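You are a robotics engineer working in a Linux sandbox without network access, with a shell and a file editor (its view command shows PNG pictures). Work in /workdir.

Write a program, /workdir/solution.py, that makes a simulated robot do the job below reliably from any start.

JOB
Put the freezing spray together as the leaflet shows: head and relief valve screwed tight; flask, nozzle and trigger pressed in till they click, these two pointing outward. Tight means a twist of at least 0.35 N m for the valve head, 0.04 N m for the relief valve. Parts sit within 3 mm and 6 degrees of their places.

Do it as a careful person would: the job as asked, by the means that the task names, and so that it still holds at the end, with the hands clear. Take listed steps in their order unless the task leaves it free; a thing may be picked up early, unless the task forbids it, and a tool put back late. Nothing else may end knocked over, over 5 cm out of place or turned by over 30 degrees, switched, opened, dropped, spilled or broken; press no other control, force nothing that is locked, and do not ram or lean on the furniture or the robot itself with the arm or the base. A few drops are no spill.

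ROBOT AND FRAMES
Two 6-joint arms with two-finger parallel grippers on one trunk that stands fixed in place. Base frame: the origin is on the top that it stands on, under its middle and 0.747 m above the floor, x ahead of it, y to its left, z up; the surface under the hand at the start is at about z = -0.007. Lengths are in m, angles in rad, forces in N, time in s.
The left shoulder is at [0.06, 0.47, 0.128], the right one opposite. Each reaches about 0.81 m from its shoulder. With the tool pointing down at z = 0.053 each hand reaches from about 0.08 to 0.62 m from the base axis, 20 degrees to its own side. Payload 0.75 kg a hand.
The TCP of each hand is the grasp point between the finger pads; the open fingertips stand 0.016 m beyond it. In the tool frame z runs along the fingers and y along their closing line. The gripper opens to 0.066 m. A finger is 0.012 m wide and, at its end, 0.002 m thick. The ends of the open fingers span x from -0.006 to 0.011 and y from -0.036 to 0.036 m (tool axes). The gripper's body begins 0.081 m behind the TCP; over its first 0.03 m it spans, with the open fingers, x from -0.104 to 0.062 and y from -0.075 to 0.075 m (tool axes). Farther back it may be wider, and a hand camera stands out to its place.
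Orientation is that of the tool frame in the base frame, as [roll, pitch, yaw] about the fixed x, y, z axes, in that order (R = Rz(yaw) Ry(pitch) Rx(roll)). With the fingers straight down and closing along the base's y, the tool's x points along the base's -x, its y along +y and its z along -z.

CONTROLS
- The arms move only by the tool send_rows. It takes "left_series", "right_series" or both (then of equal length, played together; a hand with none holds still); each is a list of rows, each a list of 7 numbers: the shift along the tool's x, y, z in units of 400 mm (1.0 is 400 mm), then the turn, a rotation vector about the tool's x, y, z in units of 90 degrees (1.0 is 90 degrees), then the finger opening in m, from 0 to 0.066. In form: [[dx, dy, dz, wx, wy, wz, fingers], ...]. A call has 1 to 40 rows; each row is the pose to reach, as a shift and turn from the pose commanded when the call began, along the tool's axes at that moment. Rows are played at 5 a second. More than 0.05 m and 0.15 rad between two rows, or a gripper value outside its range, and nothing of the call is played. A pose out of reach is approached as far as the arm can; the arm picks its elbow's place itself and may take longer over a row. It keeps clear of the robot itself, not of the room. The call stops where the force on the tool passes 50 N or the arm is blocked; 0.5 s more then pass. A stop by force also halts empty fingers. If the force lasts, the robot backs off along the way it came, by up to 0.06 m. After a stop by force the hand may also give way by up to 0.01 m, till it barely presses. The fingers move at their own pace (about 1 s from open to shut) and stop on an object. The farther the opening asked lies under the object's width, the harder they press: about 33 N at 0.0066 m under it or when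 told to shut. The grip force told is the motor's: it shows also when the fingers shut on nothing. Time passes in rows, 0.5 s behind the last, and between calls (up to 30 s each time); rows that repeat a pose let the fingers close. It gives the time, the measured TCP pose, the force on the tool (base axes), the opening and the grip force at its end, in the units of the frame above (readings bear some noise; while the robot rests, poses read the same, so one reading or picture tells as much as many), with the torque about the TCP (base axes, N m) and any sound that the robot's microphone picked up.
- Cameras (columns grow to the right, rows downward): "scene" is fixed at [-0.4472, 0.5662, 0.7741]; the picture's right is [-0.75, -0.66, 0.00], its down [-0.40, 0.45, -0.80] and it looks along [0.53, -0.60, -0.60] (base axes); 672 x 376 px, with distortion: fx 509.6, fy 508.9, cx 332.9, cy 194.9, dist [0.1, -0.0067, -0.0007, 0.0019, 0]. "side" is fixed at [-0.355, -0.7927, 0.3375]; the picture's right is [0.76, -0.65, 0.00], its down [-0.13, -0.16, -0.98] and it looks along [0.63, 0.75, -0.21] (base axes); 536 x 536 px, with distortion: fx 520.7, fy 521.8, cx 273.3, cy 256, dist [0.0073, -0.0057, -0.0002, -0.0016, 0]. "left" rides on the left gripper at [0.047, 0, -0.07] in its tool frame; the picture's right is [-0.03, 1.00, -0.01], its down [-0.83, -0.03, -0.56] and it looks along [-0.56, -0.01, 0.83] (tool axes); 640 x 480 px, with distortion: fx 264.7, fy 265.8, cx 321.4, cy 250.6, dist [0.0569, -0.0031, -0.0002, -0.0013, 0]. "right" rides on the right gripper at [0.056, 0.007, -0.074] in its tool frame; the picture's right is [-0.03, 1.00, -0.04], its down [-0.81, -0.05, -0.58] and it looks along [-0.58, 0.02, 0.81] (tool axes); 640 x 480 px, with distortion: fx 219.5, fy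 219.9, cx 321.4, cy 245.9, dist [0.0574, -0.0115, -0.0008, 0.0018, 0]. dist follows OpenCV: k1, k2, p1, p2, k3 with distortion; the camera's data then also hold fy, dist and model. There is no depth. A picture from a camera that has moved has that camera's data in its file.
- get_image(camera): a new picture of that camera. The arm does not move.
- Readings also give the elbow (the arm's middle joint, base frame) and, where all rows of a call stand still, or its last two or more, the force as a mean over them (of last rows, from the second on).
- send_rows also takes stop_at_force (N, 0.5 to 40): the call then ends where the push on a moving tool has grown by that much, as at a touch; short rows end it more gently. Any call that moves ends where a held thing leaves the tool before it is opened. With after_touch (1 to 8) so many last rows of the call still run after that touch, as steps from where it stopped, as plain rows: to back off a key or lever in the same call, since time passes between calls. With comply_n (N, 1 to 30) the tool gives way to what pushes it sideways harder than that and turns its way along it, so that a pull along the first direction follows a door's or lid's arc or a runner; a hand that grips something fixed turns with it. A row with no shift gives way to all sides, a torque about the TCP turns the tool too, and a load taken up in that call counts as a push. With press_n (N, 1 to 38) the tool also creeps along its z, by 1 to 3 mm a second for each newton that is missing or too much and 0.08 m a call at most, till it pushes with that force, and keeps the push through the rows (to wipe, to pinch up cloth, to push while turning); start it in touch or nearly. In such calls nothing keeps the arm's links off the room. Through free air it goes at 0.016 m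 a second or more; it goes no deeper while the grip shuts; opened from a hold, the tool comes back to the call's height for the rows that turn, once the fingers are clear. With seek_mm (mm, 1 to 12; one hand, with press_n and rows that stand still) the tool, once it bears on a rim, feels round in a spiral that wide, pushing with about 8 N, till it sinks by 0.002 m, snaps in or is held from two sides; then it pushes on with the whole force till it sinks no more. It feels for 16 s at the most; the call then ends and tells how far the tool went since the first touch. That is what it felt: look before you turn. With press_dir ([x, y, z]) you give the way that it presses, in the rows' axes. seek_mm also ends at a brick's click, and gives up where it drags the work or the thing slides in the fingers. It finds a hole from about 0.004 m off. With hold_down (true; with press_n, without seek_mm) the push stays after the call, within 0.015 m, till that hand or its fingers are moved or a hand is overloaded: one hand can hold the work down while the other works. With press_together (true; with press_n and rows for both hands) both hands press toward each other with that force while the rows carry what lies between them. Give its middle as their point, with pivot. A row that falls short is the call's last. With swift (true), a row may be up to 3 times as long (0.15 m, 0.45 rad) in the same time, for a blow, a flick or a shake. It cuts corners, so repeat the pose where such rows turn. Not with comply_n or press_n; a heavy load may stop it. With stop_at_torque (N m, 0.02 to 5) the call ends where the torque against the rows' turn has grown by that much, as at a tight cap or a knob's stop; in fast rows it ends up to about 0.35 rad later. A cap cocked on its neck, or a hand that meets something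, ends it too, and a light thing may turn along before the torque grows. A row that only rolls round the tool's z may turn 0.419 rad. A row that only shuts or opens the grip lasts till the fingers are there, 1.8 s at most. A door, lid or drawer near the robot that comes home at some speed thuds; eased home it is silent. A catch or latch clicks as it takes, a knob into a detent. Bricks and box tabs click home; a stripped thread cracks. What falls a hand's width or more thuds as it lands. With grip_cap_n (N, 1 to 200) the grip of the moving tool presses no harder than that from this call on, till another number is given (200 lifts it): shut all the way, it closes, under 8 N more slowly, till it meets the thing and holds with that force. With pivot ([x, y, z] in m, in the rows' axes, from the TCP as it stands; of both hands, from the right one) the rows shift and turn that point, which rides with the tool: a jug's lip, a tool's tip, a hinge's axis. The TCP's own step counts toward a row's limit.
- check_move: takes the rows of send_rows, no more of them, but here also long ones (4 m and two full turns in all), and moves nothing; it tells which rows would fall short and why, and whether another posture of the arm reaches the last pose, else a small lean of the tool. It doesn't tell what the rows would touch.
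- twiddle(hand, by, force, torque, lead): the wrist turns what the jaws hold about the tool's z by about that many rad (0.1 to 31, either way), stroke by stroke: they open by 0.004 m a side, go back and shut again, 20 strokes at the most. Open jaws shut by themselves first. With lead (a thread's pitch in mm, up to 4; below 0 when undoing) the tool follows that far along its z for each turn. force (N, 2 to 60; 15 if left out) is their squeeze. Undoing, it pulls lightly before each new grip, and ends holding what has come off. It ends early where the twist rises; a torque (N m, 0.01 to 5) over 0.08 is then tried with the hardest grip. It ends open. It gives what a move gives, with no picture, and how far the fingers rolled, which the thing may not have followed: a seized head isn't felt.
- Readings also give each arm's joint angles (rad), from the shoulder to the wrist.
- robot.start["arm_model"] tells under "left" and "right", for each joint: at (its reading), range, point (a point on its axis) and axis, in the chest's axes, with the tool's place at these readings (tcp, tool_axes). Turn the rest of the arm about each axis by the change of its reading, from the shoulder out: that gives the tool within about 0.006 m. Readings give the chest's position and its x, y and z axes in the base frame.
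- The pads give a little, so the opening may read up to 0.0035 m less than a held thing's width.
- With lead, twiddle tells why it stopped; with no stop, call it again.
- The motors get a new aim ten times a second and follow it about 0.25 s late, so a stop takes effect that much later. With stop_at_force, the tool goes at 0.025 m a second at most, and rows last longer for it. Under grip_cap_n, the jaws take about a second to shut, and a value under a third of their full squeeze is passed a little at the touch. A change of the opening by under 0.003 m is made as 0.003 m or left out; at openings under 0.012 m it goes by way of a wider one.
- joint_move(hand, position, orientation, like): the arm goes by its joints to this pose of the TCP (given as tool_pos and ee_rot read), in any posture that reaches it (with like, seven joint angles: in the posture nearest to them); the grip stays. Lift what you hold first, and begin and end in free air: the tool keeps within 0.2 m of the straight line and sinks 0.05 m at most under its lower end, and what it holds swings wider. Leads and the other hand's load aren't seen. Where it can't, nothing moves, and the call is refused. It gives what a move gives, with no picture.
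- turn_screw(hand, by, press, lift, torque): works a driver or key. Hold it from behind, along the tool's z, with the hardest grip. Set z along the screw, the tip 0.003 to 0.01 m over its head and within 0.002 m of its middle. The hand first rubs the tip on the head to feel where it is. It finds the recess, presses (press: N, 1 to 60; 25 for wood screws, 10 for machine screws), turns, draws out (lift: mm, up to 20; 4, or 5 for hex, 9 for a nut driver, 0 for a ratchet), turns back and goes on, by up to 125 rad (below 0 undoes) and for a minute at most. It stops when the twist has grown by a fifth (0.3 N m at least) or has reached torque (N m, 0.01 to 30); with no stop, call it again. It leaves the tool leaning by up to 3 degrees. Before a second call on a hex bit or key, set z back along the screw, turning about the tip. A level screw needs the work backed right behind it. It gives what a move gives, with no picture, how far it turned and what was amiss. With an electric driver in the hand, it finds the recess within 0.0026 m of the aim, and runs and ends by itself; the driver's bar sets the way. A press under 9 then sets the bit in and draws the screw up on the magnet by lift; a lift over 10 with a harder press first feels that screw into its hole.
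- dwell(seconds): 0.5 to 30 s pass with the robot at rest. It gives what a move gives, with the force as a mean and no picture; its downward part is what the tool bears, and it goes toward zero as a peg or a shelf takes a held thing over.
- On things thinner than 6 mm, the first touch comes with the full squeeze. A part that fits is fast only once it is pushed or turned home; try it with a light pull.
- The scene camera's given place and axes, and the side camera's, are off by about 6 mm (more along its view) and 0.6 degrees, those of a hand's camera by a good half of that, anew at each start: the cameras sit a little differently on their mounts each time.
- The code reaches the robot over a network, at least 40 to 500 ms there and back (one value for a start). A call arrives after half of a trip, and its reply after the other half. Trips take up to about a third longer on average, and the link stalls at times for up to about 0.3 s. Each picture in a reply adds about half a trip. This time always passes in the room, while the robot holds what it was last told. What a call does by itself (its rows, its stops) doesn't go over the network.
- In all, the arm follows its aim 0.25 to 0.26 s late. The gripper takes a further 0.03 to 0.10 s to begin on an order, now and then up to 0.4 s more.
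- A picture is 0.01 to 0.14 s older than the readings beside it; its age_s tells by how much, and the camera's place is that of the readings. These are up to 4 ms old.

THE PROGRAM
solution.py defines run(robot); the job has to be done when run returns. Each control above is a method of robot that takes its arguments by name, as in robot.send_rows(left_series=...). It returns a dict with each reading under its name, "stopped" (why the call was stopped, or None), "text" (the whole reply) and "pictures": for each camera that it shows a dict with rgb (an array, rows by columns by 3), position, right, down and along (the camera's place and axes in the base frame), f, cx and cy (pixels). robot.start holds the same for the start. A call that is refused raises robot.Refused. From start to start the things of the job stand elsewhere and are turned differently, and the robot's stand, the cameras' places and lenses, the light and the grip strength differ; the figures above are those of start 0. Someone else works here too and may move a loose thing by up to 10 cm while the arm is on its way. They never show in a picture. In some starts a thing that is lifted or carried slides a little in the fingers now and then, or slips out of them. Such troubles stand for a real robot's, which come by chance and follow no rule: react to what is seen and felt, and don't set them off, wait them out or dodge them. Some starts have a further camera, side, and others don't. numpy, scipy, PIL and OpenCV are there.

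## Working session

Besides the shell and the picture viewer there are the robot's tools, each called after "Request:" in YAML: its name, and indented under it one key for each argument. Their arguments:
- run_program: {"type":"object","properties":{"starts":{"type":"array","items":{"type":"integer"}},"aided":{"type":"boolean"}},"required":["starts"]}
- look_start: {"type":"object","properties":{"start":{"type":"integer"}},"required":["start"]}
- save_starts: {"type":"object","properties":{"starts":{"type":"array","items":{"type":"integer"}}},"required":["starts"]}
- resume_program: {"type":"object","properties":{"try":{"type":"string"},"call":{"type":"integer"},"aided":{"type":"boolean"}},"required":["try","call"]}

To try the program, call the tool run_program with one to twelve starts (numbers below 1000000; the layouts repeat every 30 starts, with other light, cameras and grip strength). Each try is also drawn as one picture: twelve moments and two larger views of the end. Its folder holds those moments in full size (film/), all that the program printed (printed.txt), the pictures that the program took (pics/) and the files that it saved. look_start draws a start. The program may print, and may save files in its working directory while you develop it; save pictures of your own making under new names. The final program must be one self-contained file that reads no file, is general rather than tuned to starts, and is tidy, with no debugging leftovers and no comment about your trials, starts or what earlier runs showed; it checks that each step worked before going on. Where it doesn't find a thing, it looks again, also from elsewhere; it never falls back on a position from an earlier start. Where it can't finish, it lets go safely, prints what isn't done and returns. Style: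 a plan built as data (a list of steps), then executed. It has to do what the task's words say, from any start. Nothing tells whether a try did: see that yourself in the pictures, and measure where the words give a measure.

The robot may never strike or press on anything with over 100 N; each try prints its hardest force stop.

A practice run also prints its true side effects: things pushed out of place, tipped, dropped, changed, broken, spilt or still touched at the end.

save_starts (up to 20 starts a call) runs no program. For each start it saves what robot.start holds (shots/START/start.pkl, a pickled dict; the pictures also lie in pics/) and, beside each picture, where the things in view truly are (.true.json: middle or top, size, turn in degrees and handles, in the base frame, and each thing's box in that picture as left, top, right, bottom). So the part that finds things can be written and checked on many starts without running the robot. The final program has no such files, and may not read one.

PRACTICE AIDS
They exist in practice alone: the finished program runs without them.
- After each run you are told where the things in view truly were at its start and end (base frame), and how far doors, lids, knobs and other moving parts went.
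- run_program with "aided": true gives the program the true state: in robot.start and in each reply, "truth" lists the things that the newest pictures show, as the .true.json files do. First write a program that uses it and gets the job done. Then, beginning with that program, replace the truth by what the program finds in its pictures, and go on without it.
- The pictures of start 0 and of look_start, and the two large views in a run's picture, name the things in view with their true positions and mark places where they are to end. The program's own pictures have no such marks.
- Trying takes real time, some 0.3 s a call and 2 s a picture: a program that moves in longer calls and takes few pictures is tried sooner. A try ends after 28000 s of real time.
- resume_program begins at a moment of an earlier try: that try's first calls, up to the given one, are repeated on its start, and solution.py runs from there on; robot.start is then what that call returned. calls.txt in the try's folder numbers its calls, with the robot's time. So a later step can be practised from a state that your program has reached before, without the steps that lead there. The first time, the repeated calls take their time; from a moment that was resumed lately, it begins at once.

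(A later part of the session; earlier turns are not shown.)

```bash
cd /workdir && wc -l lib/*.py && cat lib/i_handling.py
```

```text
   98 lib/a_geometry.py
  157 lib/b_solids.py
   76 lib/c_shapes.py
  142 lib/d_pictures.py
  175 lib/e_belief.py
  112 lib/f_fitting.py
  236 lib/g_world.py
  169 lib/h_arm.py
  498 lib/i_handling.py
  361 lib/j_job.py
 2024 total


# ---------------------------------------------------------------- handling the parts

@dataclass(frozen=True)
class Part:
    """Where a part goes and how it is held; lengths in mm."""

    on: str              # what carries it in the end
    seat: tuple          # its place on that
    entry: float         # how far over its place it begins to engage
    bears: float         # if it stops higher over its place than this, it has caught on an edge
    tips: float          # how high on it the fingertips take hold
    width: float         # how far they are open then
    room: float = 16     # how much wider they come to it; less, inside a soft, round part
    grip: float = 0      # the opening that they are told, to take hold
    lean: float = 0      # how far the hand leans, for room or for reach
    thread: float = 0    # how far over its place it rests until it is screwed down
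    clicks: bool = False
    ledge: tuple = None  # the finger opening and height at which it can be pushed from above


PARTS = {
    "foot": Part("spot", (0, 0, 0), 5, 8, 13, 32.5, room=-14, grip=40),
    "flask": Part("foot", (0, 0, 8), 18, 5, 107, 33.7, clicks=True, ledge=(37, 104.9)),
    "sleeve": Part("flask", (0, 0, 17.9), 109, 5, 53, 55.3),
    "ring": Part("flask", (0, 0, 104.9), 29, 5, -6, 39, room=18, grip=39),
    "tube": Part("flask", (0, 0, 34.3), 93, 4, 98, 12.8, lean=12 * DEG),
    "head": Part("flask", (0, 0, 109.2), 32, 12, 13, 51.2, thread=7.5),
    "valve": Part("head", (0, 0, 36.5), 9, 5.7, 15, 17, thread=3.2),
    "trigger": Part("head", (-PEG_OFFSET, 0, 38.2), 11, 7, 5, 13.8, clicks=True, ledge=(0, 22)),
    "nozzle": Part("head", (PEG_OFFSET, 0, 38.2), 11, 7, 23.5, 5.4, clicks=True, ledge=(8, 20.8)),
}

FEELERS = [(0, 0), (0, 0), (1.3, 0), (-1.3, 0), (0, 1.3), (0, -1.3)]
PARKED = (0.18, 0.38, 0.22)
ROUNDS = ([PARKED, (0.18, 0.28, 0.22), (0.18, 0.18, 0.22), (0.18, 0.08, 0.22)],
          [(0.28, 0.42, 0.29), (0.28, 0.3, 0.29), (0.28, 0.14, 0.29), (0.08, 0.22, 0.22),
           (0.08, 0.31, 0.22)])
SEARCH_ORDER = ("foot", "ring", "valve", "stand", "head", "tube", "nozzle", "trigger", "sleeve",
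                "flask")


class Handler:
    """Finds, takes, carries and seats parts."""

    def __init__(self, robot):
        self.robot, self.reply = robot, robot.start
        self.world = World(robot.start)
        self.things = self.world.things
        self.arms = [Arm(self, side) for side in self.world.tools]
        self.spot = Node(self.world.belief, self.world.table)
        self.mounted = []
        self.steadying = None
        self.source, self.gripped = None, 0.0
        self.misses = []
        self.clicked = False

    def call(self, control, **arguments):
        try:
            self.reply = getattr(self.robot, control)(**arguments)
        except self.robot.Refused as refusal:
            raise Setback(f"a move was refused: {refusal}") from refusal
        self.world.read(self.reply)
        self.clicked |= any(word in str(self.reply.get("heard")) for word in ("snap", "click"))
        return self.reply

    def anchor(self):
        """A stop makes both arms forget their aims."""
        for arm in self.arms:
            arm.anchor()

    def load(self, arm):
        return next((thing for thing in self.things.values() if thing.parent is arm.tool), None)

    def carrier(self, name):
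        return self.things.get(PARTS[name].on, self.spot)

    def apart(self, one, other):
        """How far two things are from each other, if their places are known."""
        one, other = self.things[one], self.things[other]
        return norm((one.pose - other.pose)[:2, 3]) if one.parent and other.parent else np.inf

    def seat(self, name, over=0.0):
        """A part's place on its carrier, pointing outward."""
        place = PARTS[name].seat
        return turned(frame((place + over * Z) * self.world.mm), bearing(place))

    def hand_at(self, pose, height, yaw, lean=0.0):
        """The hand facing yaw, with its fingertips so many mm up the axis of a pose."""
        axes = pointing(yaw - bearing(pose[:3, 0]), lean)
        return pose @ frame(height * self.world.mm * Z, axes) @ frame(-TIPS)

    # Looking

    def look(self, arm, *names):
        """Take a picture, and tell for each thing how far it shows where it is believed to be."""
        view = arm.view()
        return {name: self.world.observe(self.things[name], view, 0.2) for name in names}

    def review(self, arm, wanted):
        """Check what lies loose in sight, search for what has moved, and tell if one thing shows."""
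        view, seen = arm.view(), []
        for name in SEARCH_ORDER:
            thing = self.things[name]
            if thing.parent is self.world.table or name == wanted:
                thing.loosen(spread([1, 1, 0], [0, 0, 0 if thing.round else 1]))
                merit = self.world.observe(thing, view, 0.25 if name == wanted else 0.5)
                if merit > 0 or (merit < -0.15 or name == wanted) and self.locate([name], [view]):
                    seen.append(name)
        return wanted in seen

    def unsettle(self, shift=1.0):
        """The spray may have slid, and its soft foot gives under the holding hand."""
        sag = 1.5 if self.steadying else 0
        self.things["foot"].loosen(spread([shift, shift, sag], [sag / 5, sag / 5, 0]))

    def lose(self, name):
        self.things[name].parent = None
        raise Setback(f"the {name} is not where it was")

    def lost(self):
        return [name for name in SEARCH_ORDER if not self.things[name].parent]

    def locate(self, names, views):
        if "ring" in names and "sleeve" in self.mounted and self.locate_on_neck(views):
            names = [name for name in names if name != "ring"]
        found = [self.world.locate(self.things[name], views) for name in names]
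        for thing in (self.things[name] for name in ("ring", "valve") if name in names):
            if thing.parent and self.things["stand"].parent:
                floor = self.world.floor_under(thing.pose, thing.shape.points)
                thing.tie(frame(floor * self.world.mm * Z), spread([np.inf, np.inf, 0.5], np.inf))
        self.world.read(self.reply)
        return all(found)

    def locate_on_neck(self, views):
        flask, span = self.things["flask"], spread([5, 5, 7], [15, 15, 0])
        places = [flask.pose @ self.seat("ring", over) for over in (0, 10, 20)]
        return self.world.search(self.things["ring"], views, flask, places, span, span / 2)

    def find(self, *names):
        """Look over the table with the free hands, and again from elsewhere, till these are found."""
        for stations in ROUNDS:
            views = []
            for arm in self.arms:
                if arm is not self.steadying and not self.load(arm):
                    self.make_way(arm)
                    arm.fingers = WIDE_OPEN
                    for station in stations:
                        self.travel(arm, arm.station(*station))
                        views.append(arm.view())
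            self.locate(self.lost(), views)
            missing = [name for name in names if not self.things[name].parent]
            if not missing:
                return
        raise Setback("not found: " + ", ".join(missing))

    # Moving

    def travel(self, arm, goal):
        """Take the hand and its load to a goal, or over it, on a taut line over everything."""
        start, load, count = arm.pose, self.load(arm), 36
        relief = self.world.relief(arm.tool, load)
        bodies = [arm.tool.body(), arm.tool.body(opening=arm.fingers)]
        bodies += [self.world.body(load)] if load else []
        points = apply(inverse(start), np.vstack([b.world(b.shape.points) for b in bodies]))
        swing = (arm.swing(goal) - arm.swing(start)) * np.r_[0, 0, 0, Z]
        way, routes = twist_between(start, nudged(goal, -swing)), []
        for pace in (1, 3, 1 / 3):
            poses = [nudged(nudged(start, way * share), swing * share ** pace)
                     for share in np.linspace(0, 1, count + 1)]
            heights = [pose[2, 3] + max(relief.lack(apply(pose, points), 0.016).max() + 0.012, 0)
                       for pose in poses]
            routes.append((max(heights) + 0.02 * (pace != 1), poses, np.array(heights)))
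        _, poses, heights = min(routes, key=lambda route: route[0])
        corners = sorted(ConvexHull([*enumerate(heights), (0, -1), (count, -1)]).vertices)[:-2]
        route = [shifted(poses[i], (np.interp(i, corners, heights[corners]) - poses[i][2, 3]) * Z)
                 for i in sorted({*corners, *range(0, count, 9)})]
        if route[0][2, 3] > start[2, 3] + 0.002:
            arm.move(route[0], step=0.012)
        arm.move(*route[1:])

    def make_way(self, arm):
        for other in self.arms:
            if other is not arm and other is not self.steadying:
                self.park(other)

    def parked(self, arm):
        return norm((arm.pose - arm.station(*PARKED))[:3, 3]) < 0.03

    def park(self, arm):
        if not self.parked(arm):
            self.travel(arm, arm.station(*PARKED))

    def roomiest(self, arm, name, poses):
        """Of some poses of the hand on a part, the one with most room that is not far swung."""
        relief = self.world.relief(arm.tool, self.things[name])
        hand = arm.tool.body(opening=self.gape(name)).shape.points * MM

        def cost(pose):
            crowding = sum(ramp(relief.lack(apply(pose, hand), margin), -margin, 0).sum()
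                           * (0.004 / margin) ** 2 for margin in (0.004, 0.01, 0.024))
            tried = sum(norm(twist_between(pose, miss) / spread(12, 25)) < 1 for miss in self.misses)
            return crowding + arm.strain(pose) + 3 * tried

        return min(poses, key=cost)

    # Taking

    def gape(self, name):
        return min((PARTS[name].width + PARTS[name].room) * self.world.mm, WIDE_OPEN)

    def grasp(self, arm, name):
        """The hand's pose on a part, in the part's frame."""
        part, thing, mm = PARTS[name], self.things[name], self.world.mm
        stand, middle, tips = self.world.body(self.things["stand"]), thing.pose, part.tips
        off_rest = stand.local(middle[:3, 3]) - RESTS.get(name, 0)
        yaws = arm.inward + np.arange(-150, 151, 15) * DEG
        leans = [part.lean] if part.lean else [0, -10 * DEG, -20 * DEG]
        if name in ("nozzle", "trigger"):
            yaws, leans = [bearing(-middle[:3, 0])], [0]
            if arm.tool.joints_for(self.hand_at(middle, tips, yaws[0])) is None:
                yaws = [bearing(middle[:3, 0])]
            if norm(off_rest[:2]) > 4:
                tips = max(tips, PIN + 2.5)
        elif name == "ring" and norm(off_rest / [8, 25, 6]) < 1:
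            middle = shifted(middle, -np.clip(off_rest[0], -3.5, 3.5) * mm * stand.pose[:3, 0])
            skews = [0] if self.apart("ring", "valve") > 0.055 else [-8, 0, 8]
            yaws = [bearing(way * stand.pose[:3, 1]) + skew * DEG for way in (1, -1) for skew in skews]
        elif name == "ring":
            tips, leans = 0, [0]
        poses = [self.hand_at(middle, tips, yaw, lean) for yaw in yaws for lean in leans]
        if name == "nozzle":
            barrel = middle @ frame(32.4 * mm * Z)
            poses += [barrel @ frame(0 * Z, rot(roll * DEG * X)) @ inverse(barrel)
                      @ self.hand_at(middle, 28, yaws[0]) for roll in (-30, -20, 20, 30)]
        return inverse(thing.pose) @ self.roomiest(arm, name, poses)

    def pick(self, arm, name):
        part, thing = PARTS[name], self.things[name]
        arm.fingers = WIDE_OPEN
        grasp = self.grasp(arm, name)
        for _ in range(3):
            planned = thing.pose @ grasp
            self.travel(arm, arm.within_reach(shifted(planned, 0.075 * Z)))
            if not self.review(arm, name):
                self.lose(name)
            grasp = self.grasp(arm, name)
            if norm(twist_between(planned, thing.pose @ grasp) / spread(12, 20)) < 1:
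                break
        arm.fingers = self.gape(name)
        arm.move(shifted(thing.pose @ grasp, 0.034 * Z), step=0.02)
        if self.look(arm, name)[name] < 0:
            self.lose(name)
        arm.settle(shifted(thing.pose @ grasp, 0.026 * Z), leeway=FAIR)
        arm.move(shifted(thing.pose @ grasp, 0.003 * Z), step=0.008)
        thing.loosen(spread([1, 1, 0], 0))
        if self.look(arm, name)[name] < -0.1:
            self.lose(name)
        if abs(apply(grasp, TIPS)[2]) < 0.001:
            self.sink(arm, shifted(thing.pose @ grasp, -0.001 * Z))
        else:
            arm.settle(thing.pose @ grasp, leeway=spread(0.8, 1))
        self.source = thing.pose
        self.misses.append(thing.pose @ grasp)
        if (arm.pose - thing.pose @ grasp)[2, 3] < 0.005:
            arm.grip(part.grip * self.world.mm)
        if abs(arm.tool.opening - part.width * self.world.mm) > 0.004:
            arm.grip(self.gape(name))
            thing.loosen(spread([3, 3, 0], [0, 0, 0 if thing.round else 6]))
            raise Setback(f"the fingers missed the {name}")
        held = inverse(arm.pose) @ turned(thing.pose, bearing(grasp[:3, 0]) * thing.round)
        held[1, 3] *= name != "ring"
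        thing.put(arm.tool, held, spread(1, [1, 2, 1.5]))
        self.gripped = arm.tool.opening
        self.check_hold(arm, name)
        arm.move(shifted(arm.pose, 0.025 * Z), step=0.008)
        if apply(grasp, TIPS)[2] < -0.003:
            arm.grip(35 * self.world.mm)  # clear of the bars; flat sides keep the ring from swivelling
        self.check_hold(arm, name)
        self.misses = []

    def check_hold(self, arm, name, *others):
        """See how a part lies in the fingers now, for it may have slid; tell how the others show."""
        thing, view = self.things[name], arm.view()
        for slide in (spread([0.7, 0.2, 0.7], [0.4, 1.5, 0.4]), spread([4, 1, 5], [2, 10, 3])):
            thing.loosen(slide)
            if name == "ring":
                self.world.choose_shape(thing, view, OVAL_RINGS)
            if self.world.observe(thing, view, 0.2) > 0 and self.holds(arm, name):
                return {other: self.world.observe(self.things[other], view, 0.2) for other in others}
        if name == "ring" or not self.holds(arm, name):
            thing.parent = None
            arm.grip(self.gape(name))
        raise Setback(f"the {name} does not show in the fingers")

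    def holds(self, arm, name):
        """Whether a part is still in the fingers; the limp ring does not show in their opening."""
        if name == "ring":
            return self.things[name].local[2, 3] < TIPS[2] + 0.006
        return self.gripped / 3 < arm.tool.opening < self.gripped + 0.004

    # Seating

    def place(self, arm, name, yaw=None):
        """Carry the held part over its place and lower it till it bears or clicks."""
        part, thing, mm = PARTS[name], self.things[name], self.world.mm
        carrier, seat = self.carrier(name), self.seat(name)
        if name not in ("nozzle", "trigger"):
            poses = [pose @ inverse(thing.local) for pose in all_turns(carrier.pose @ seat, 36)]
            best = (self.roomiest(arm, name, poses) if yaw is None else
                    max(poses, key=lambda pose: pose[:3, 1] @ pointing(yaw)[:, 1]))
            seat = inverse(carrier.pose) @ best @ thing.local

        def goal(over, aside=(0, 0)):
            pose = carrier.pose @ shifted(seat, over * mm * Z) @ inverse(thing.local)
            return shifted(pose, pose[:3, :2] @ aside * MM * [1, 1, 0])

        self.size_up(arm, name, goal(part.entry + 14))
        self.travel(arm, goal(part.entry + 14))
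        arm.settle(goal(part.entry + 6), thing.local[:3, 3], ROUGH)
        self.check_hold(arm, name, *self.mounted)
        if name == "ring":
            tips = self.world.body(carrier).local(apply(goal(0), arm.tool.body().shape.points * MM))
            arm.settle(goal(RIM + 2 - tips[:, 2].min()), thing.local[:3, 3], spread(0.7, 1.5))
            arm.roll(0, 49 * mm)
            arm.move(goal(11), step=0.008)  # should it cling to the fingers, it comes off round the neck
            arm.roll(0, WIDE_OPEN)
            return
        height = part.entry
        for aside in FEELERS:
            arm.settle(goal(height + 3, aside), thing.local[:3, 3], ROUGH if name == "foot" else FINE)
            height = part.thread + self.sink(arm, goal(part.thread, aside)) / mm
            if self.clicked or height < part.bears:
                break
            arm.creep(shifted(arm.pose, 0.004 * Z))
            self.unsettle()
            self.check_hold(arm, name, *self.mounted)
        else:
            raise Setback(f"the {name} caught on its way in")
        if part.clicks:
            self.press(arm, 24 if name == "trigger" else 40)

    def unhook_ring(self, arm):
        """Brush the ring off the neck's rim, where it hangs, with the shut fingertips."""
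        ring, flask = self.things["ring"], self.things["flask"]
        high = unit((flask.pose[:3, 3] - ring.pose[:3, 3] - 0.02 * ring.pose[:3, 2]) * [1, 1, 0])
        yaw = arm.closing_along(high)
        self.travel(arm, self.hand_at(flask.pose, RIM + 18, yaw))
        self.look(arm, *self.mounted, "ring")
        arm.grip(0)
        for out, up in ((0, 8), (4, 1.5), (11, 1.5), (14, 1.5), (17, 1.5)):
            arm.settle(shifted(self.hand_at(flask.pose, RIM + up, yaw), out * self.world.mm * high),
                       leeway=spread(0.7, 1))

    def ring_offset(self, arm):
        """See from straight above how far the ring lies off the middle of the flask's shoulder."""
        ring, flask, seat = self.things["ring"], self.things["flask"], self.seat("ring")
        arm.fingers = WIDE_OPEN
        self.travel(arm, self.hand_at(flask.pose, RIM + 14, arm.inward) @ frame(-0.045 * X))
        self.unsettle()
        ring.put(flask, seat, spread([2, 2, 0.5], [1, 1, 0]))
        if self.look(arm, *self.mounted, "ring")["ring"] <= 0:
            raise Setback("the ring does not lie on the flask's shoulder")
        return (ring.pose - flask.pose @ seat)[:3, 3] * [1, 1, 0]

    def nudge_ring(self, arm, offset):
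        """Push the ring to the middle with the back of the shut fingers, to which it does not cling."""
        flask, out = self.things["flask"], unit(offset)

        def beside(radius, height):
            at = shifted(flask.pose, (radius * out + height * Z) * self.world.mm)
            return self.hand_at(nudged(at, np.r_[0, 0, 0, 15 * DEG * np.cross(Z, out)]), 0,
                                arm.closing_along(out))

        self.travel(arm, beside(29, RIM + 14))
        self.look(arm, *self.mounted)
        arm.grip(0)
        arm.move(beside(29, 108), step=0.01)
        self.look(arm, *self.mounted)
        arm.settle(beside(28, 104.8), leeway=spread([1, 1, 0.6], 2))
        for radius in np.arange(24.5, 22, -0.3):
            arm.creep(beside(radius, 104.8))
            if (apply(arm.pose, TIPS) - apply(beside(24.2, 104.8), TIPS)) @ out < 0:
                break
        arm.move(beside(29, 108), beside(29, RIM + 14), step=0.012)

    def size_up(self, arm, name, above):
        """Stop beside the way down, where the held part does not hide the spray, and look."""
        if not self.mounted:
            return
        side = np.sign(above[:3, 1] @ [1, 0.7 * arm.sign, 0])
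        for aside in ([0.02, 0.06 * side], [0.06, 0.04 * side]):
            self.travel(arm, arm.within_reach(shifted(above, above[:3, :2] @ aside * [1, 1, 0])))
            for stray in (1, 6):
                self.unsettle(stray)
                if max(self.check_hold(arm, name, *self.mounted).values()) > 0.15:
                    return
        if not self.steadying:
            self.things["foot"].parent = None
        raise Setback("the spray is not where it was")

    def sink(self, arm, goal):
        """Lower the hand in short steps till it bears on something; tell how far it is from the goal."""
        top = height = (arm.pose - goal)[2, 3]
        self.clicked, stalls = False, 0
        while height > -0.002 and stalls < (2 if height < 0.003 else 3) and not self.clicked:
            step = 0.01 if 0.014 < height < top - 0.03 else 0.003
            arm.creep(shifted(goal, (height - step) * Z), 3 * stalls)
            before, height = height, (arm.pose - goal)[2, 3]
            stalls = stalls + 1 if before - height < 0.001 else 0
        return height

    def press(self, arm, most):
        """Press down ever harder till it clicks, or the hand wanders."""
        start = arm.pose
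        try:
            for force in range(12, most + 1, 4):
                if self.clicked or norm((arm.pose - start)[:3, 3] / [0.003, 0.003, 0.008]) > 1:
                    break
                arm.bear(force)
        except Setback:
            arm.anchor()
        arm.bear(0)

    def let_go(self, arm, name):
        """Take the fingers off a part that is in its place."""
        arm.grip(self.gape(name))
        while abs(arm.tool.opening - arm.fingers) > 0.005 and arm.pose[2, 3] < 0.16:
            arm.grip(arm.tool.opening + 0.002)
            arm.creep(shifted(arm.pose, 0.003 * Z))
            arm.grip(self.gape(name))
        self.set_on(name, PARTS[name].thread)

    def set_on(self, name, over):
        """Believe a part to be about this far over its place."""
        thing, carrier = self.things[name], self.carrier(name)
        local = inverse(carrier.pose) @ thing.pose
        if name == "foot":
            thing.put(self.world.table, frame([*thing.pose[:2, 3], 0]), spread([3, 3, 0.3], 0))
        else:
            seat = turned(frame(self.seat(name, over)[:3, 3]), bearing(local[:3, 0]))
            sigmas = spread([2, 2, 9], [9, 9, 0]) if name == "ring" else spread([1, 1, 3], [1, 1, 4])
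            thing.put(carrier, seat, sigmas)
            self.unsettle()

    def push_home(self, arm, name):
        """Push a part the rest of its way with the fingertips."""
        part, thing = PARTS[name], self.things[name]
        yaw, seat = arm.inward + arm.swing(arm.pose), self.seat(name)
        rise = max((thing.local - seat)[2, 3], 0) + 0.026
        self.travel(arm, shifted(self.hand_at(thing.parent.pose @ seat, part.ledge[1], yaw), rise * Z))
        self.look(arm, *self.mounted, name)
        arm.grip(part.ledge[0] * self.world.mm)
        goal = self.hand_at(thing.parent.pose @ seat, part.ledge[1], yaw)
        arm.settle(shifted(goal, (rise - 0.002 if part.ledge[0] else rise - 0.02) * Z))
        self.sink(arm, goal)
        if not thing.round:
            self.turn_outward(arm, name)
        self.press(arm, 44)
        arm.move(shifted(arm.pose, 0.01 * Z), step=0.008)

    def turn_outward(self, arm, name):
        """Turn a part on its peg till it points outward; once it has clicked it no longer turns."""
        thing = self.things[name]
        for _ in range(6):
            thing.loosen(spread([0.5, 0.5, 1], [2, 2, 5]))
            seen = self.look(arm, *self.mounted, name)[name] > 0
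            error = twist_between(self.seat(name), thing.local)[5]
            if self.clicked or seen and abs(error) < 2 * DEG:
                return
            arm.roll(error, arm.fingers)
        raise Setback(f"the {name} does not point outward")

    def inspect(self, arm, *names):
        """Look at the spray from the side, if need be from several, till these parts show."""
        centre = self.things["foot"].pose[:3, 3]
        top = max(body.world(body.shape.points)[:, 2].max()
                  for body in (self.world.body(self.things[n]) for n in (*self.mounted, *names)))
        unseen = set(names)
        for swing in (0, 0.5, -0.3):
            yaw = bearing(centre - arm.tool.shoulder) - arm.sign * swing
            self.travel(arm, frame([*centre[:2], max(top + 0.03, 0.17)], pointing(yaw)) @ frame(0.09 * X))
            if arm.fingers < WIDE_OPEN:
                arm.grip(WIDE_OPEN)
            merits = self.look(arm, *dict.fromkeys([*self.mounted, *names]))
            unseen -= {name for name in names if merits[name] > 0}
            if not unseen:
                break
        return unseen

    def misplaced(self, name, over=0.0):
        """Whether a part is seen farther from its place than it may be."""
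        thing = self.things[name]
        miss = twist_between(self.seat(name, over), thing.local)
        middle = carried(miss[:, None], PARTS[name].tips * self.world.mm * Z)[:3, 0]
        turn = miss[3:] if name in ("nozzle", "trigger") else turn_onto(Z, thing.local[:3, 2])
        return norm(middle) > 0.003 or norm(turn) > 6 * DEG
```

```bash
cd /workdir && cat lib/j_job.py
```

```text
# ---------------------------------------------------------------- the job

@dataclass(frozen=True)
class Thread:
    """How a part is screwed down."""

    pitch: float    # mm
    seated: float   # N m, the twists of two strokes together once it no longer runs freely
    tight: float    # the twist read once it is tight, with a margin for the wrist's friction
    push: float     # N, with which each hand bears down while it is tightened
    squeeze: float  # N, so that the fingers slip before the thread strips


THREADS = {"head": Thread(2, 0.4, 0.52, 12, 200), "valve": Thread(1, 0.22, 0.13, 5, 24)}
RESTING_PUSH = 6


class Job(Handler):
    """The steps that the plan is made of. Each can be tried again after a setback."""

    def __init__(self, robot):
        super().__init__(robot)
        self.holder, self.worker = self.arms
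        self.strokes = dict.fromkeys(THREADS, 0)

    def survey(self):
        self.anchor()
        for arm in self.arms:
            back = frame([0.22, np.clip(arm.pose[1, 3], -0.4, 0.4), 0.24], arm.pose[:3, :3])
            arm.move(back, arm.station(*PARKED))
        self.find(*SEARCH_ORDER)
        side = self.things["stand"].pose[1, 3] - self.things["flask"].pose[1, 3]
        self.holder, self.worker = sorted(self.arms, key=lambda arm: arm.sign * side)

    def set_foot(self):
        """Stand the foot on a free spot that both hands reach well."""
        foot = self.things["foot"]
        if not foot.parent:
            self.find("foot")
        self.make_way(None)
        relief = self.world.relief(None, foot)
        level = self.world.table.pose[2, 3]

        def cost(spot):
            at = np.array([[*spot, level]])
            stretch = sum(max(norm(spot - arm.tool.shoulder[:2]) - easy, 0) ** 2
                          for arm, easy in ((self.worker, 0.45), (self.holder, 0.47))) / 0.03 ** 2
            crowding = sum(weight * (relief.lack(at, margin)[0] > 0.002)
                           for margin, weight in ((0.055, 100), (0.06, 2), (0.07, 1)))
            low = [self.things[name] for name in ("ring", "valve", "head") if self.things[name].parent]
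            crowding += sum(ramp(norm(spot - thing.pose[:2, 3]), 0.125, 0.085) * 4 for thing in low)
            return stretch + crowding + ((spot[0] - 0.14) / 0.06) ** 2

        best = min(map(np.array, product(np.arange(0.09, 0.2, 0.005), np.arange(-0.08, 0.08, 0.005))),
                   key=cost)
        if foot.parent is self.world.table and cost(foot.pose[:2, 3]) < cost(best) + 1.1:
            self.mounted = ["foot"]
        else:
            self.spot.nominal = frame([*best, 0])
            self.mount("foot")

    def fetch(self, name):
        """Have a part in the hand on its side of the table."""
        thing = self.things[name]
        lost = [other for other in (name, "foot") if not self.things[other].parent]
        if lost:
            self.find(*lost)
        arm = self.worker if name in RESTS else self.holder
        if name == "foot":
            arm = max(self.arms, key=lambda arm: (thing.parent is arm.tool, arm.sign * thing.pose[1, 3]))
        if arm is self.steadying:
            self.release()
        self.make_way(arm)
        if thing.parent is not arm.tool:
            self.pick(arm, name)
        return arm

    def mount(self, name):
        part, arm = PARTS[name], self.fetch(name)
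        self.place(arm, name)
        self.let_go(arm, name)
        if part.clicks and not self.clicked:
            self.push_home(arm, name)
        if not (part.clicks and self.clicked):
            if self.inspect(arm, name):
                self.things[name].parent = None
                raise Setback(f"the {name} does not show in its place")
            if part.clicks or name != "foot" and self.misplaced(name, part.thread):
                raise Setback(f"the {name} has not gone home")
        else:
            self.fasten(name)
            self.inspect(arm, name)
        self.mounted.append(name)

    def lay_ring(self):
        """Drop the ring over the neck, and see to it that it falls to the shoulder."""
        arm, ring = self.worker, self.things["ring"]
        if not ring.parent:
            self.find("ring")
        if ring.parent is not self.things["flask"]:
            self.place(self.fetch("ring"), "ring")
        for _ in range(4):
            self.set_on("ring", 0)
            if self.inspect(arm, "ring") and not self.locate_on_neck([arm.view()]):
                self.lose("ring")
            if (ring.local - self.seat("ring"))[2, 3] < 0.005:
                return
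            self.unhook_ring(arm)
        raise Setback("the ring hangs on the neck")

    def centre_ring(self):
        """A ring that lies off centre is squeezed out under the head."""
        for tolerance in np.linspace(0.7, 1.4, 8) * MM:
            offset = self.ring_offset(self.worker)
            if norm(offset) < tolerance:
                self.mounted.append("ring")
                return
            self.nudge_ring(self.worker, offset)
        raise Setback("the ring stays off centre")

    def fasten(self, name):
        thing = self.things[name]
        seat = turned(frame(self.seat(name)[:3, 3]), bearing(thing.local[:3, 0]))
        thing.tie(seat, spread([0.3, 0.3, 0.5], [0.4, 0.4, np.inf]))

    def level_hand(self, back):
        """The holding hand level with the sleeve, this far back from it."""
        centre = self.world.body(self.things["flask"]).world(73 * Z)
        yaw = bearing(centre - self.holder.tool.shoulder)
        return frame(centre, pointing(yaw, 86 * DEG)) @ frame(-back * Z)

    def steady(self):
        """Take the sleeve from the side and press it down, which keeps the flask from turning."""
        arm = self.holder
        if not self.steadying:
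            self.make_way(None)
            arm.grip(WIDE_OPEN)
            arm.anchor(arm.joints_for(shifted(self.level_hand(0.11), 0.13 * Z)))
            self.steadying = arm
            arm.move(self.level_hand(0.07))
            self.look(arm, *self.mounted)
            arm.settle(self.level_hand(0.055), leeway=FAIR)
            self.look(arm, *self.mounted)
        arm.move(self.level_hand(0), step=0.01)
        arm.settle(self.level_hand(0), leeway=FAIR)
        arm.grip(0)
        if abs(arm.tool.opening - PARTS["sleeve"].width * self.world.mm) > 0.005:
            self.release()
            raise Setback("the fingers missed the sleeve")
        arm.bear(RESTING_PUSH)
        self.unsettle(1.5)

    def release(self):
        arm = self.steadying
        if arm:
            arm.roll(0, WIDE_OPEN)
            for back in (0, 0.005, 0.02, 0.045, 0.08):
                arm.settle(shifted(self.level_hand(back), -0.005 * Z), leeway=ROUGH)
            arm.move(shifted(self.level_hand(0.11), 0.13 * Z))
            arm.anchor(arm.joints_for(arm.station(*PARKED)))
            self.steadying = None

    def stroke_start(self):
        """Quarter turns from this yaw keep the working hand's camera off the holding hand."""
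        return (45 + 25 * self.worker.sign) * DEG

    def over_axis(self, name, yaw, clear=0.0):
        """The working hand with its own axis on that of a mounted part."""
        return self.hand_at(self.things[name].pose, PARTS[name].tips + clear, yaw) @ frame(TIPS * X)

    def come_over(self, name, yaw):
        """Bring the open working hand down round a mounted part."""
        arm = self.worker
        arm.fingers = self.gape(name)
        self.travel(arm, arm.within_reach(self.over_axis(name, yaw, 55)))
        self.things[name].loosen(spread([0.5, 0.5, 1], [0.5, 0.5, 3]))
        self.look(arm, *self.mounted)
        arm.settle(self.over_axis(name, yaw, 35), leeway=FAIR)
        self.look(arm, *self.mounted)
        arm.move(self.over_axis(name, yaw, 2), step=0.01)

    def line_up(self, name, yaw):
        """Swing the opened fingers back round a mounted part, and centre them on it."""
        arm = self.worker
        if not arm.fingers:
            arm.roll(wrap(arm.inward + arm.swing(arm.pose) - yaw), self.gape(name), grip_cap_n=200)
        self.unsettle()
        self.things["head"].loosen(spread(0.2, [0, 0, 5]))
        self.things[name].loosen(spread([0, 0, 0.3], 0))
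        self.look(arm, *self.mounted)
        arm.settle(self.over_axis(name, yaw), leeway=spread([1.2, 1.2, 1.5], 1.3))

    def turn(self, name, angle):
        """Grip a part, turn it clockwise, and tell the twist that it then takes."""
        arm = self.worker
        arm.roll(angle, 0, grip_cap_n=THREADS[name].squeeze)
        if abs(arm.tool.opening - PARTS[name].width * self.world.mm) > 0.0045:
            raise Setback(f"the fingers missed the {name}")
        self.things[name].nominal = turned(self.things[name].nominal, -angle)
        return arm.reading("wrist_torque")[2]

    def screw(self, name):
        """Run a part down by quarter turns, more warily toward the end, and tighten it."""
        thing, thread, yaw = self.things[name], THREADS[name], self.stroke_start()
        if name in self.mounted:
            self.come_over(name, yaw)
        else:
            self.place(self.fetch(name), name, yaw)
            self.let_go(self.worker, name)
            self.mounted.append(name)
        twists = [0.0]
        for stroke in range(19):
            self.line_up(name, yaw)
            self.strokes[name] += 1
            parts = 1 if self.strokes[name] < 10 else 3
            for _ in range(parts):
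                twists.append(self.turn(name, np.pi / 2 / parts))
                if sum(twists[-2:]) > thread.seated:
                    break
            lead = min(thread.pitch / 4 * MM, (thing.local - self.seat(name))[2, 3])
            thing.nominal = shifted(thing.nominal, -lead * Z)
            if (sum(twists[-2:]) > thread.seated or stroke > 15) and self.tighten(name, yaw):
                thing.loosen(spread([0.5, 0.5, 2], [1, 1, 0]))
                self.fasten(name)
                return
        raise Setback(f"the {name} does not come tight")

    def tighten(self, name, yaw):
        """Bear down with both hands, turn a seated part in small steps, and tell if it is tight."""
        arm, thread = self.worker, THREADS[name]
        self.line_up(name, yaw)
        self.turn(name, 0)
        self.holder.bear(max(thread.push, RESTING_PUSH))
        arm.bear(thread.push)
        tight = any(self.turn(name, 2 * DEG) > thread.tight for _ in range(20))
        self.holder.bear(RESTING_PUSH)
        arm.grip(self.gape(name), grip_cap_n=200)
        return tight

    def face(self):
        """Turn the whole spray by its head, so that the pegs stand clear of the holding hand."""
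        arm, head, yaw = self.worker, self.things["head"], self.stroke_start()
        for _ in range(4):
            self.travel(arm, arm.within_reach(self.over_axis("head", yaw, 60)))
            self.unsettle(1.5)
            if not self.world.search(head, [arm.view()], head.parent, all_turns(head.pose),
                                     spread([3, 3, 0], [0, 0, 16]), spread([2, 2, 1], [1, 1, 10])):
                raise Setback("the pegs do not show")
            self.fasten("head")
            angle = (bearing(head.pose[:3, 0]) - bearing(self.holder.pose[:3, 1])) % np.pi
            if abs(np.sin(angle)) < 0.4:
                return
            self.come_over("head", yaw)
            self.holder.bear(0)
            strokes = int(angle / 1.75) + 1
            for _ in range(strokes):
                self.line_up("head", yaw)
                self.turn("head", angle / strokes)
            arm.grip(WIDE_OPEN)
            self.holder.bear(RESTING_PUSH)
        raise Setback("the spray does not turn")

    def snug(self):
        """Make sure that pressing on the pegs has not loosened the head."""
        axis = self.things["head"].pose[:3, 0]
        yaw = bearing(axis * np.sign(axis[0]))
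        self.come_over("head", yaw)
        if not self.tighten("head", yaw):
            raise Setback("the head does not come tight")

    def finish(self):
        self.park(self.worker)
        self.release()
        self.unsettle(1.5)
        names = ("head", "valve", "trigger", "nozzle")
        unseen = self.inspect(self.worker, *names)
        self.park(self.worker)
        amiss = [name for name in names if name in unseen or self.misplaced(name)]
        if amiss:
            raise Setback("not seen in place: " + ", ".join(amiss))

    def recover(self):
        """After a setback, bring the hands up into free air and look for what is lost."""
        for arm in self.arms:
            if arm is self.steadying and not arm.fingers:
                arm.bear(RESTING_PUSH)
            if arm is self.steadying or self.parked(arm):
                continue
            load = self.load(arm)
            if load and not self.holds(arm, load.name):
                load.parent = None
            if not self.load(arm):
                arm.grip(max(arm.fingers, arm.tool.opening + 0.012 * (not arm.fingers)), grip_cap_n=200)
            self.travel(arm, shifted(arm.pose, max(0.17 - arm.pose[2, 3], 0.01) * Z))
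            if self.lost():
                arm.grip(arm.fingers if self.load(arm) else WIDE_OPEN)
                self.locate(self.lost(), [arm.view()])

    def give_up(self):
        """Put back what is held, and take the hands away."""
        for arm in self.arms:
            load = self.load(arm)
            if load:
                goal = self.source @ inverse(load.local)
                self.travel(arm, shifted(goal, (0.11 if load.name == "tube" else 0.03) * Z))
                self.sink(arm, goal)
                arm.grip(self.gape(load.name))
                load.put(self.world.table, inverse(self.world.table.pose) @ load.pose, ROUGH)
        self.make_way(None)
        self.release()


PLAN = [
    ("find the parts", Job.survey),
    ("stand the foot where both hands reach it", Job.set_foot),
    ("press the flask into the foot", Job.mount, "flask"),
    ("slide the sleeve over the flask", Job.mount, "sleeve"),
    ("lay the seal ring round the neck", Job.lay_ring),
    ("centre the seal ring on the flask's shoulder", Job.centre_ring),
    ("hang the dip tube into the flask", Job.mount, "tube"),
    ("set the valve head on the neck", Job.mount, "head"),
    ("hold the spray steady", Job.steady),
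    ("screw the valve head tight", Job.screw, "head"),
    ("screw the relief valve on tight", Job.screw, "valve"),
    ("turn the pegs clear of the holding hand", Job.face),
    ("press the trigger on, pointing outward", Job.mount, "trigger"),
    ("press the nozzle on, pointing outward", Job.mount, "nozzle"),
    ("check that the valve head is still tight", Job.snug),
    ("clear the hands and check the spray", Job.finish),
]
TRIES = 4


def attempt(job, action, *arguments):
    """Carry out an action; tell what went wrong, if anything did."""
    try:
        action(job, *arguments)
    except Setback as setback:
        return str(setback)
    return None


def execute(job, plan):
    for number, (title, *step) in enumerate(plan):
        for _ in range(TRIES):
            trouble = attempt(job, *step)
            if not trouble:
                break
            print(f"Setback ({title}): {trouble}")
            attempt(job, Job.recover)
        else:
            attempt(job, Job.give_up)
            print("Not done: " + "; ".join(title for title, *_ in plan[number:]))
            return
    print("The spray is put together.")


def run(robot):
    execute(Job(robot), PLAN)
```

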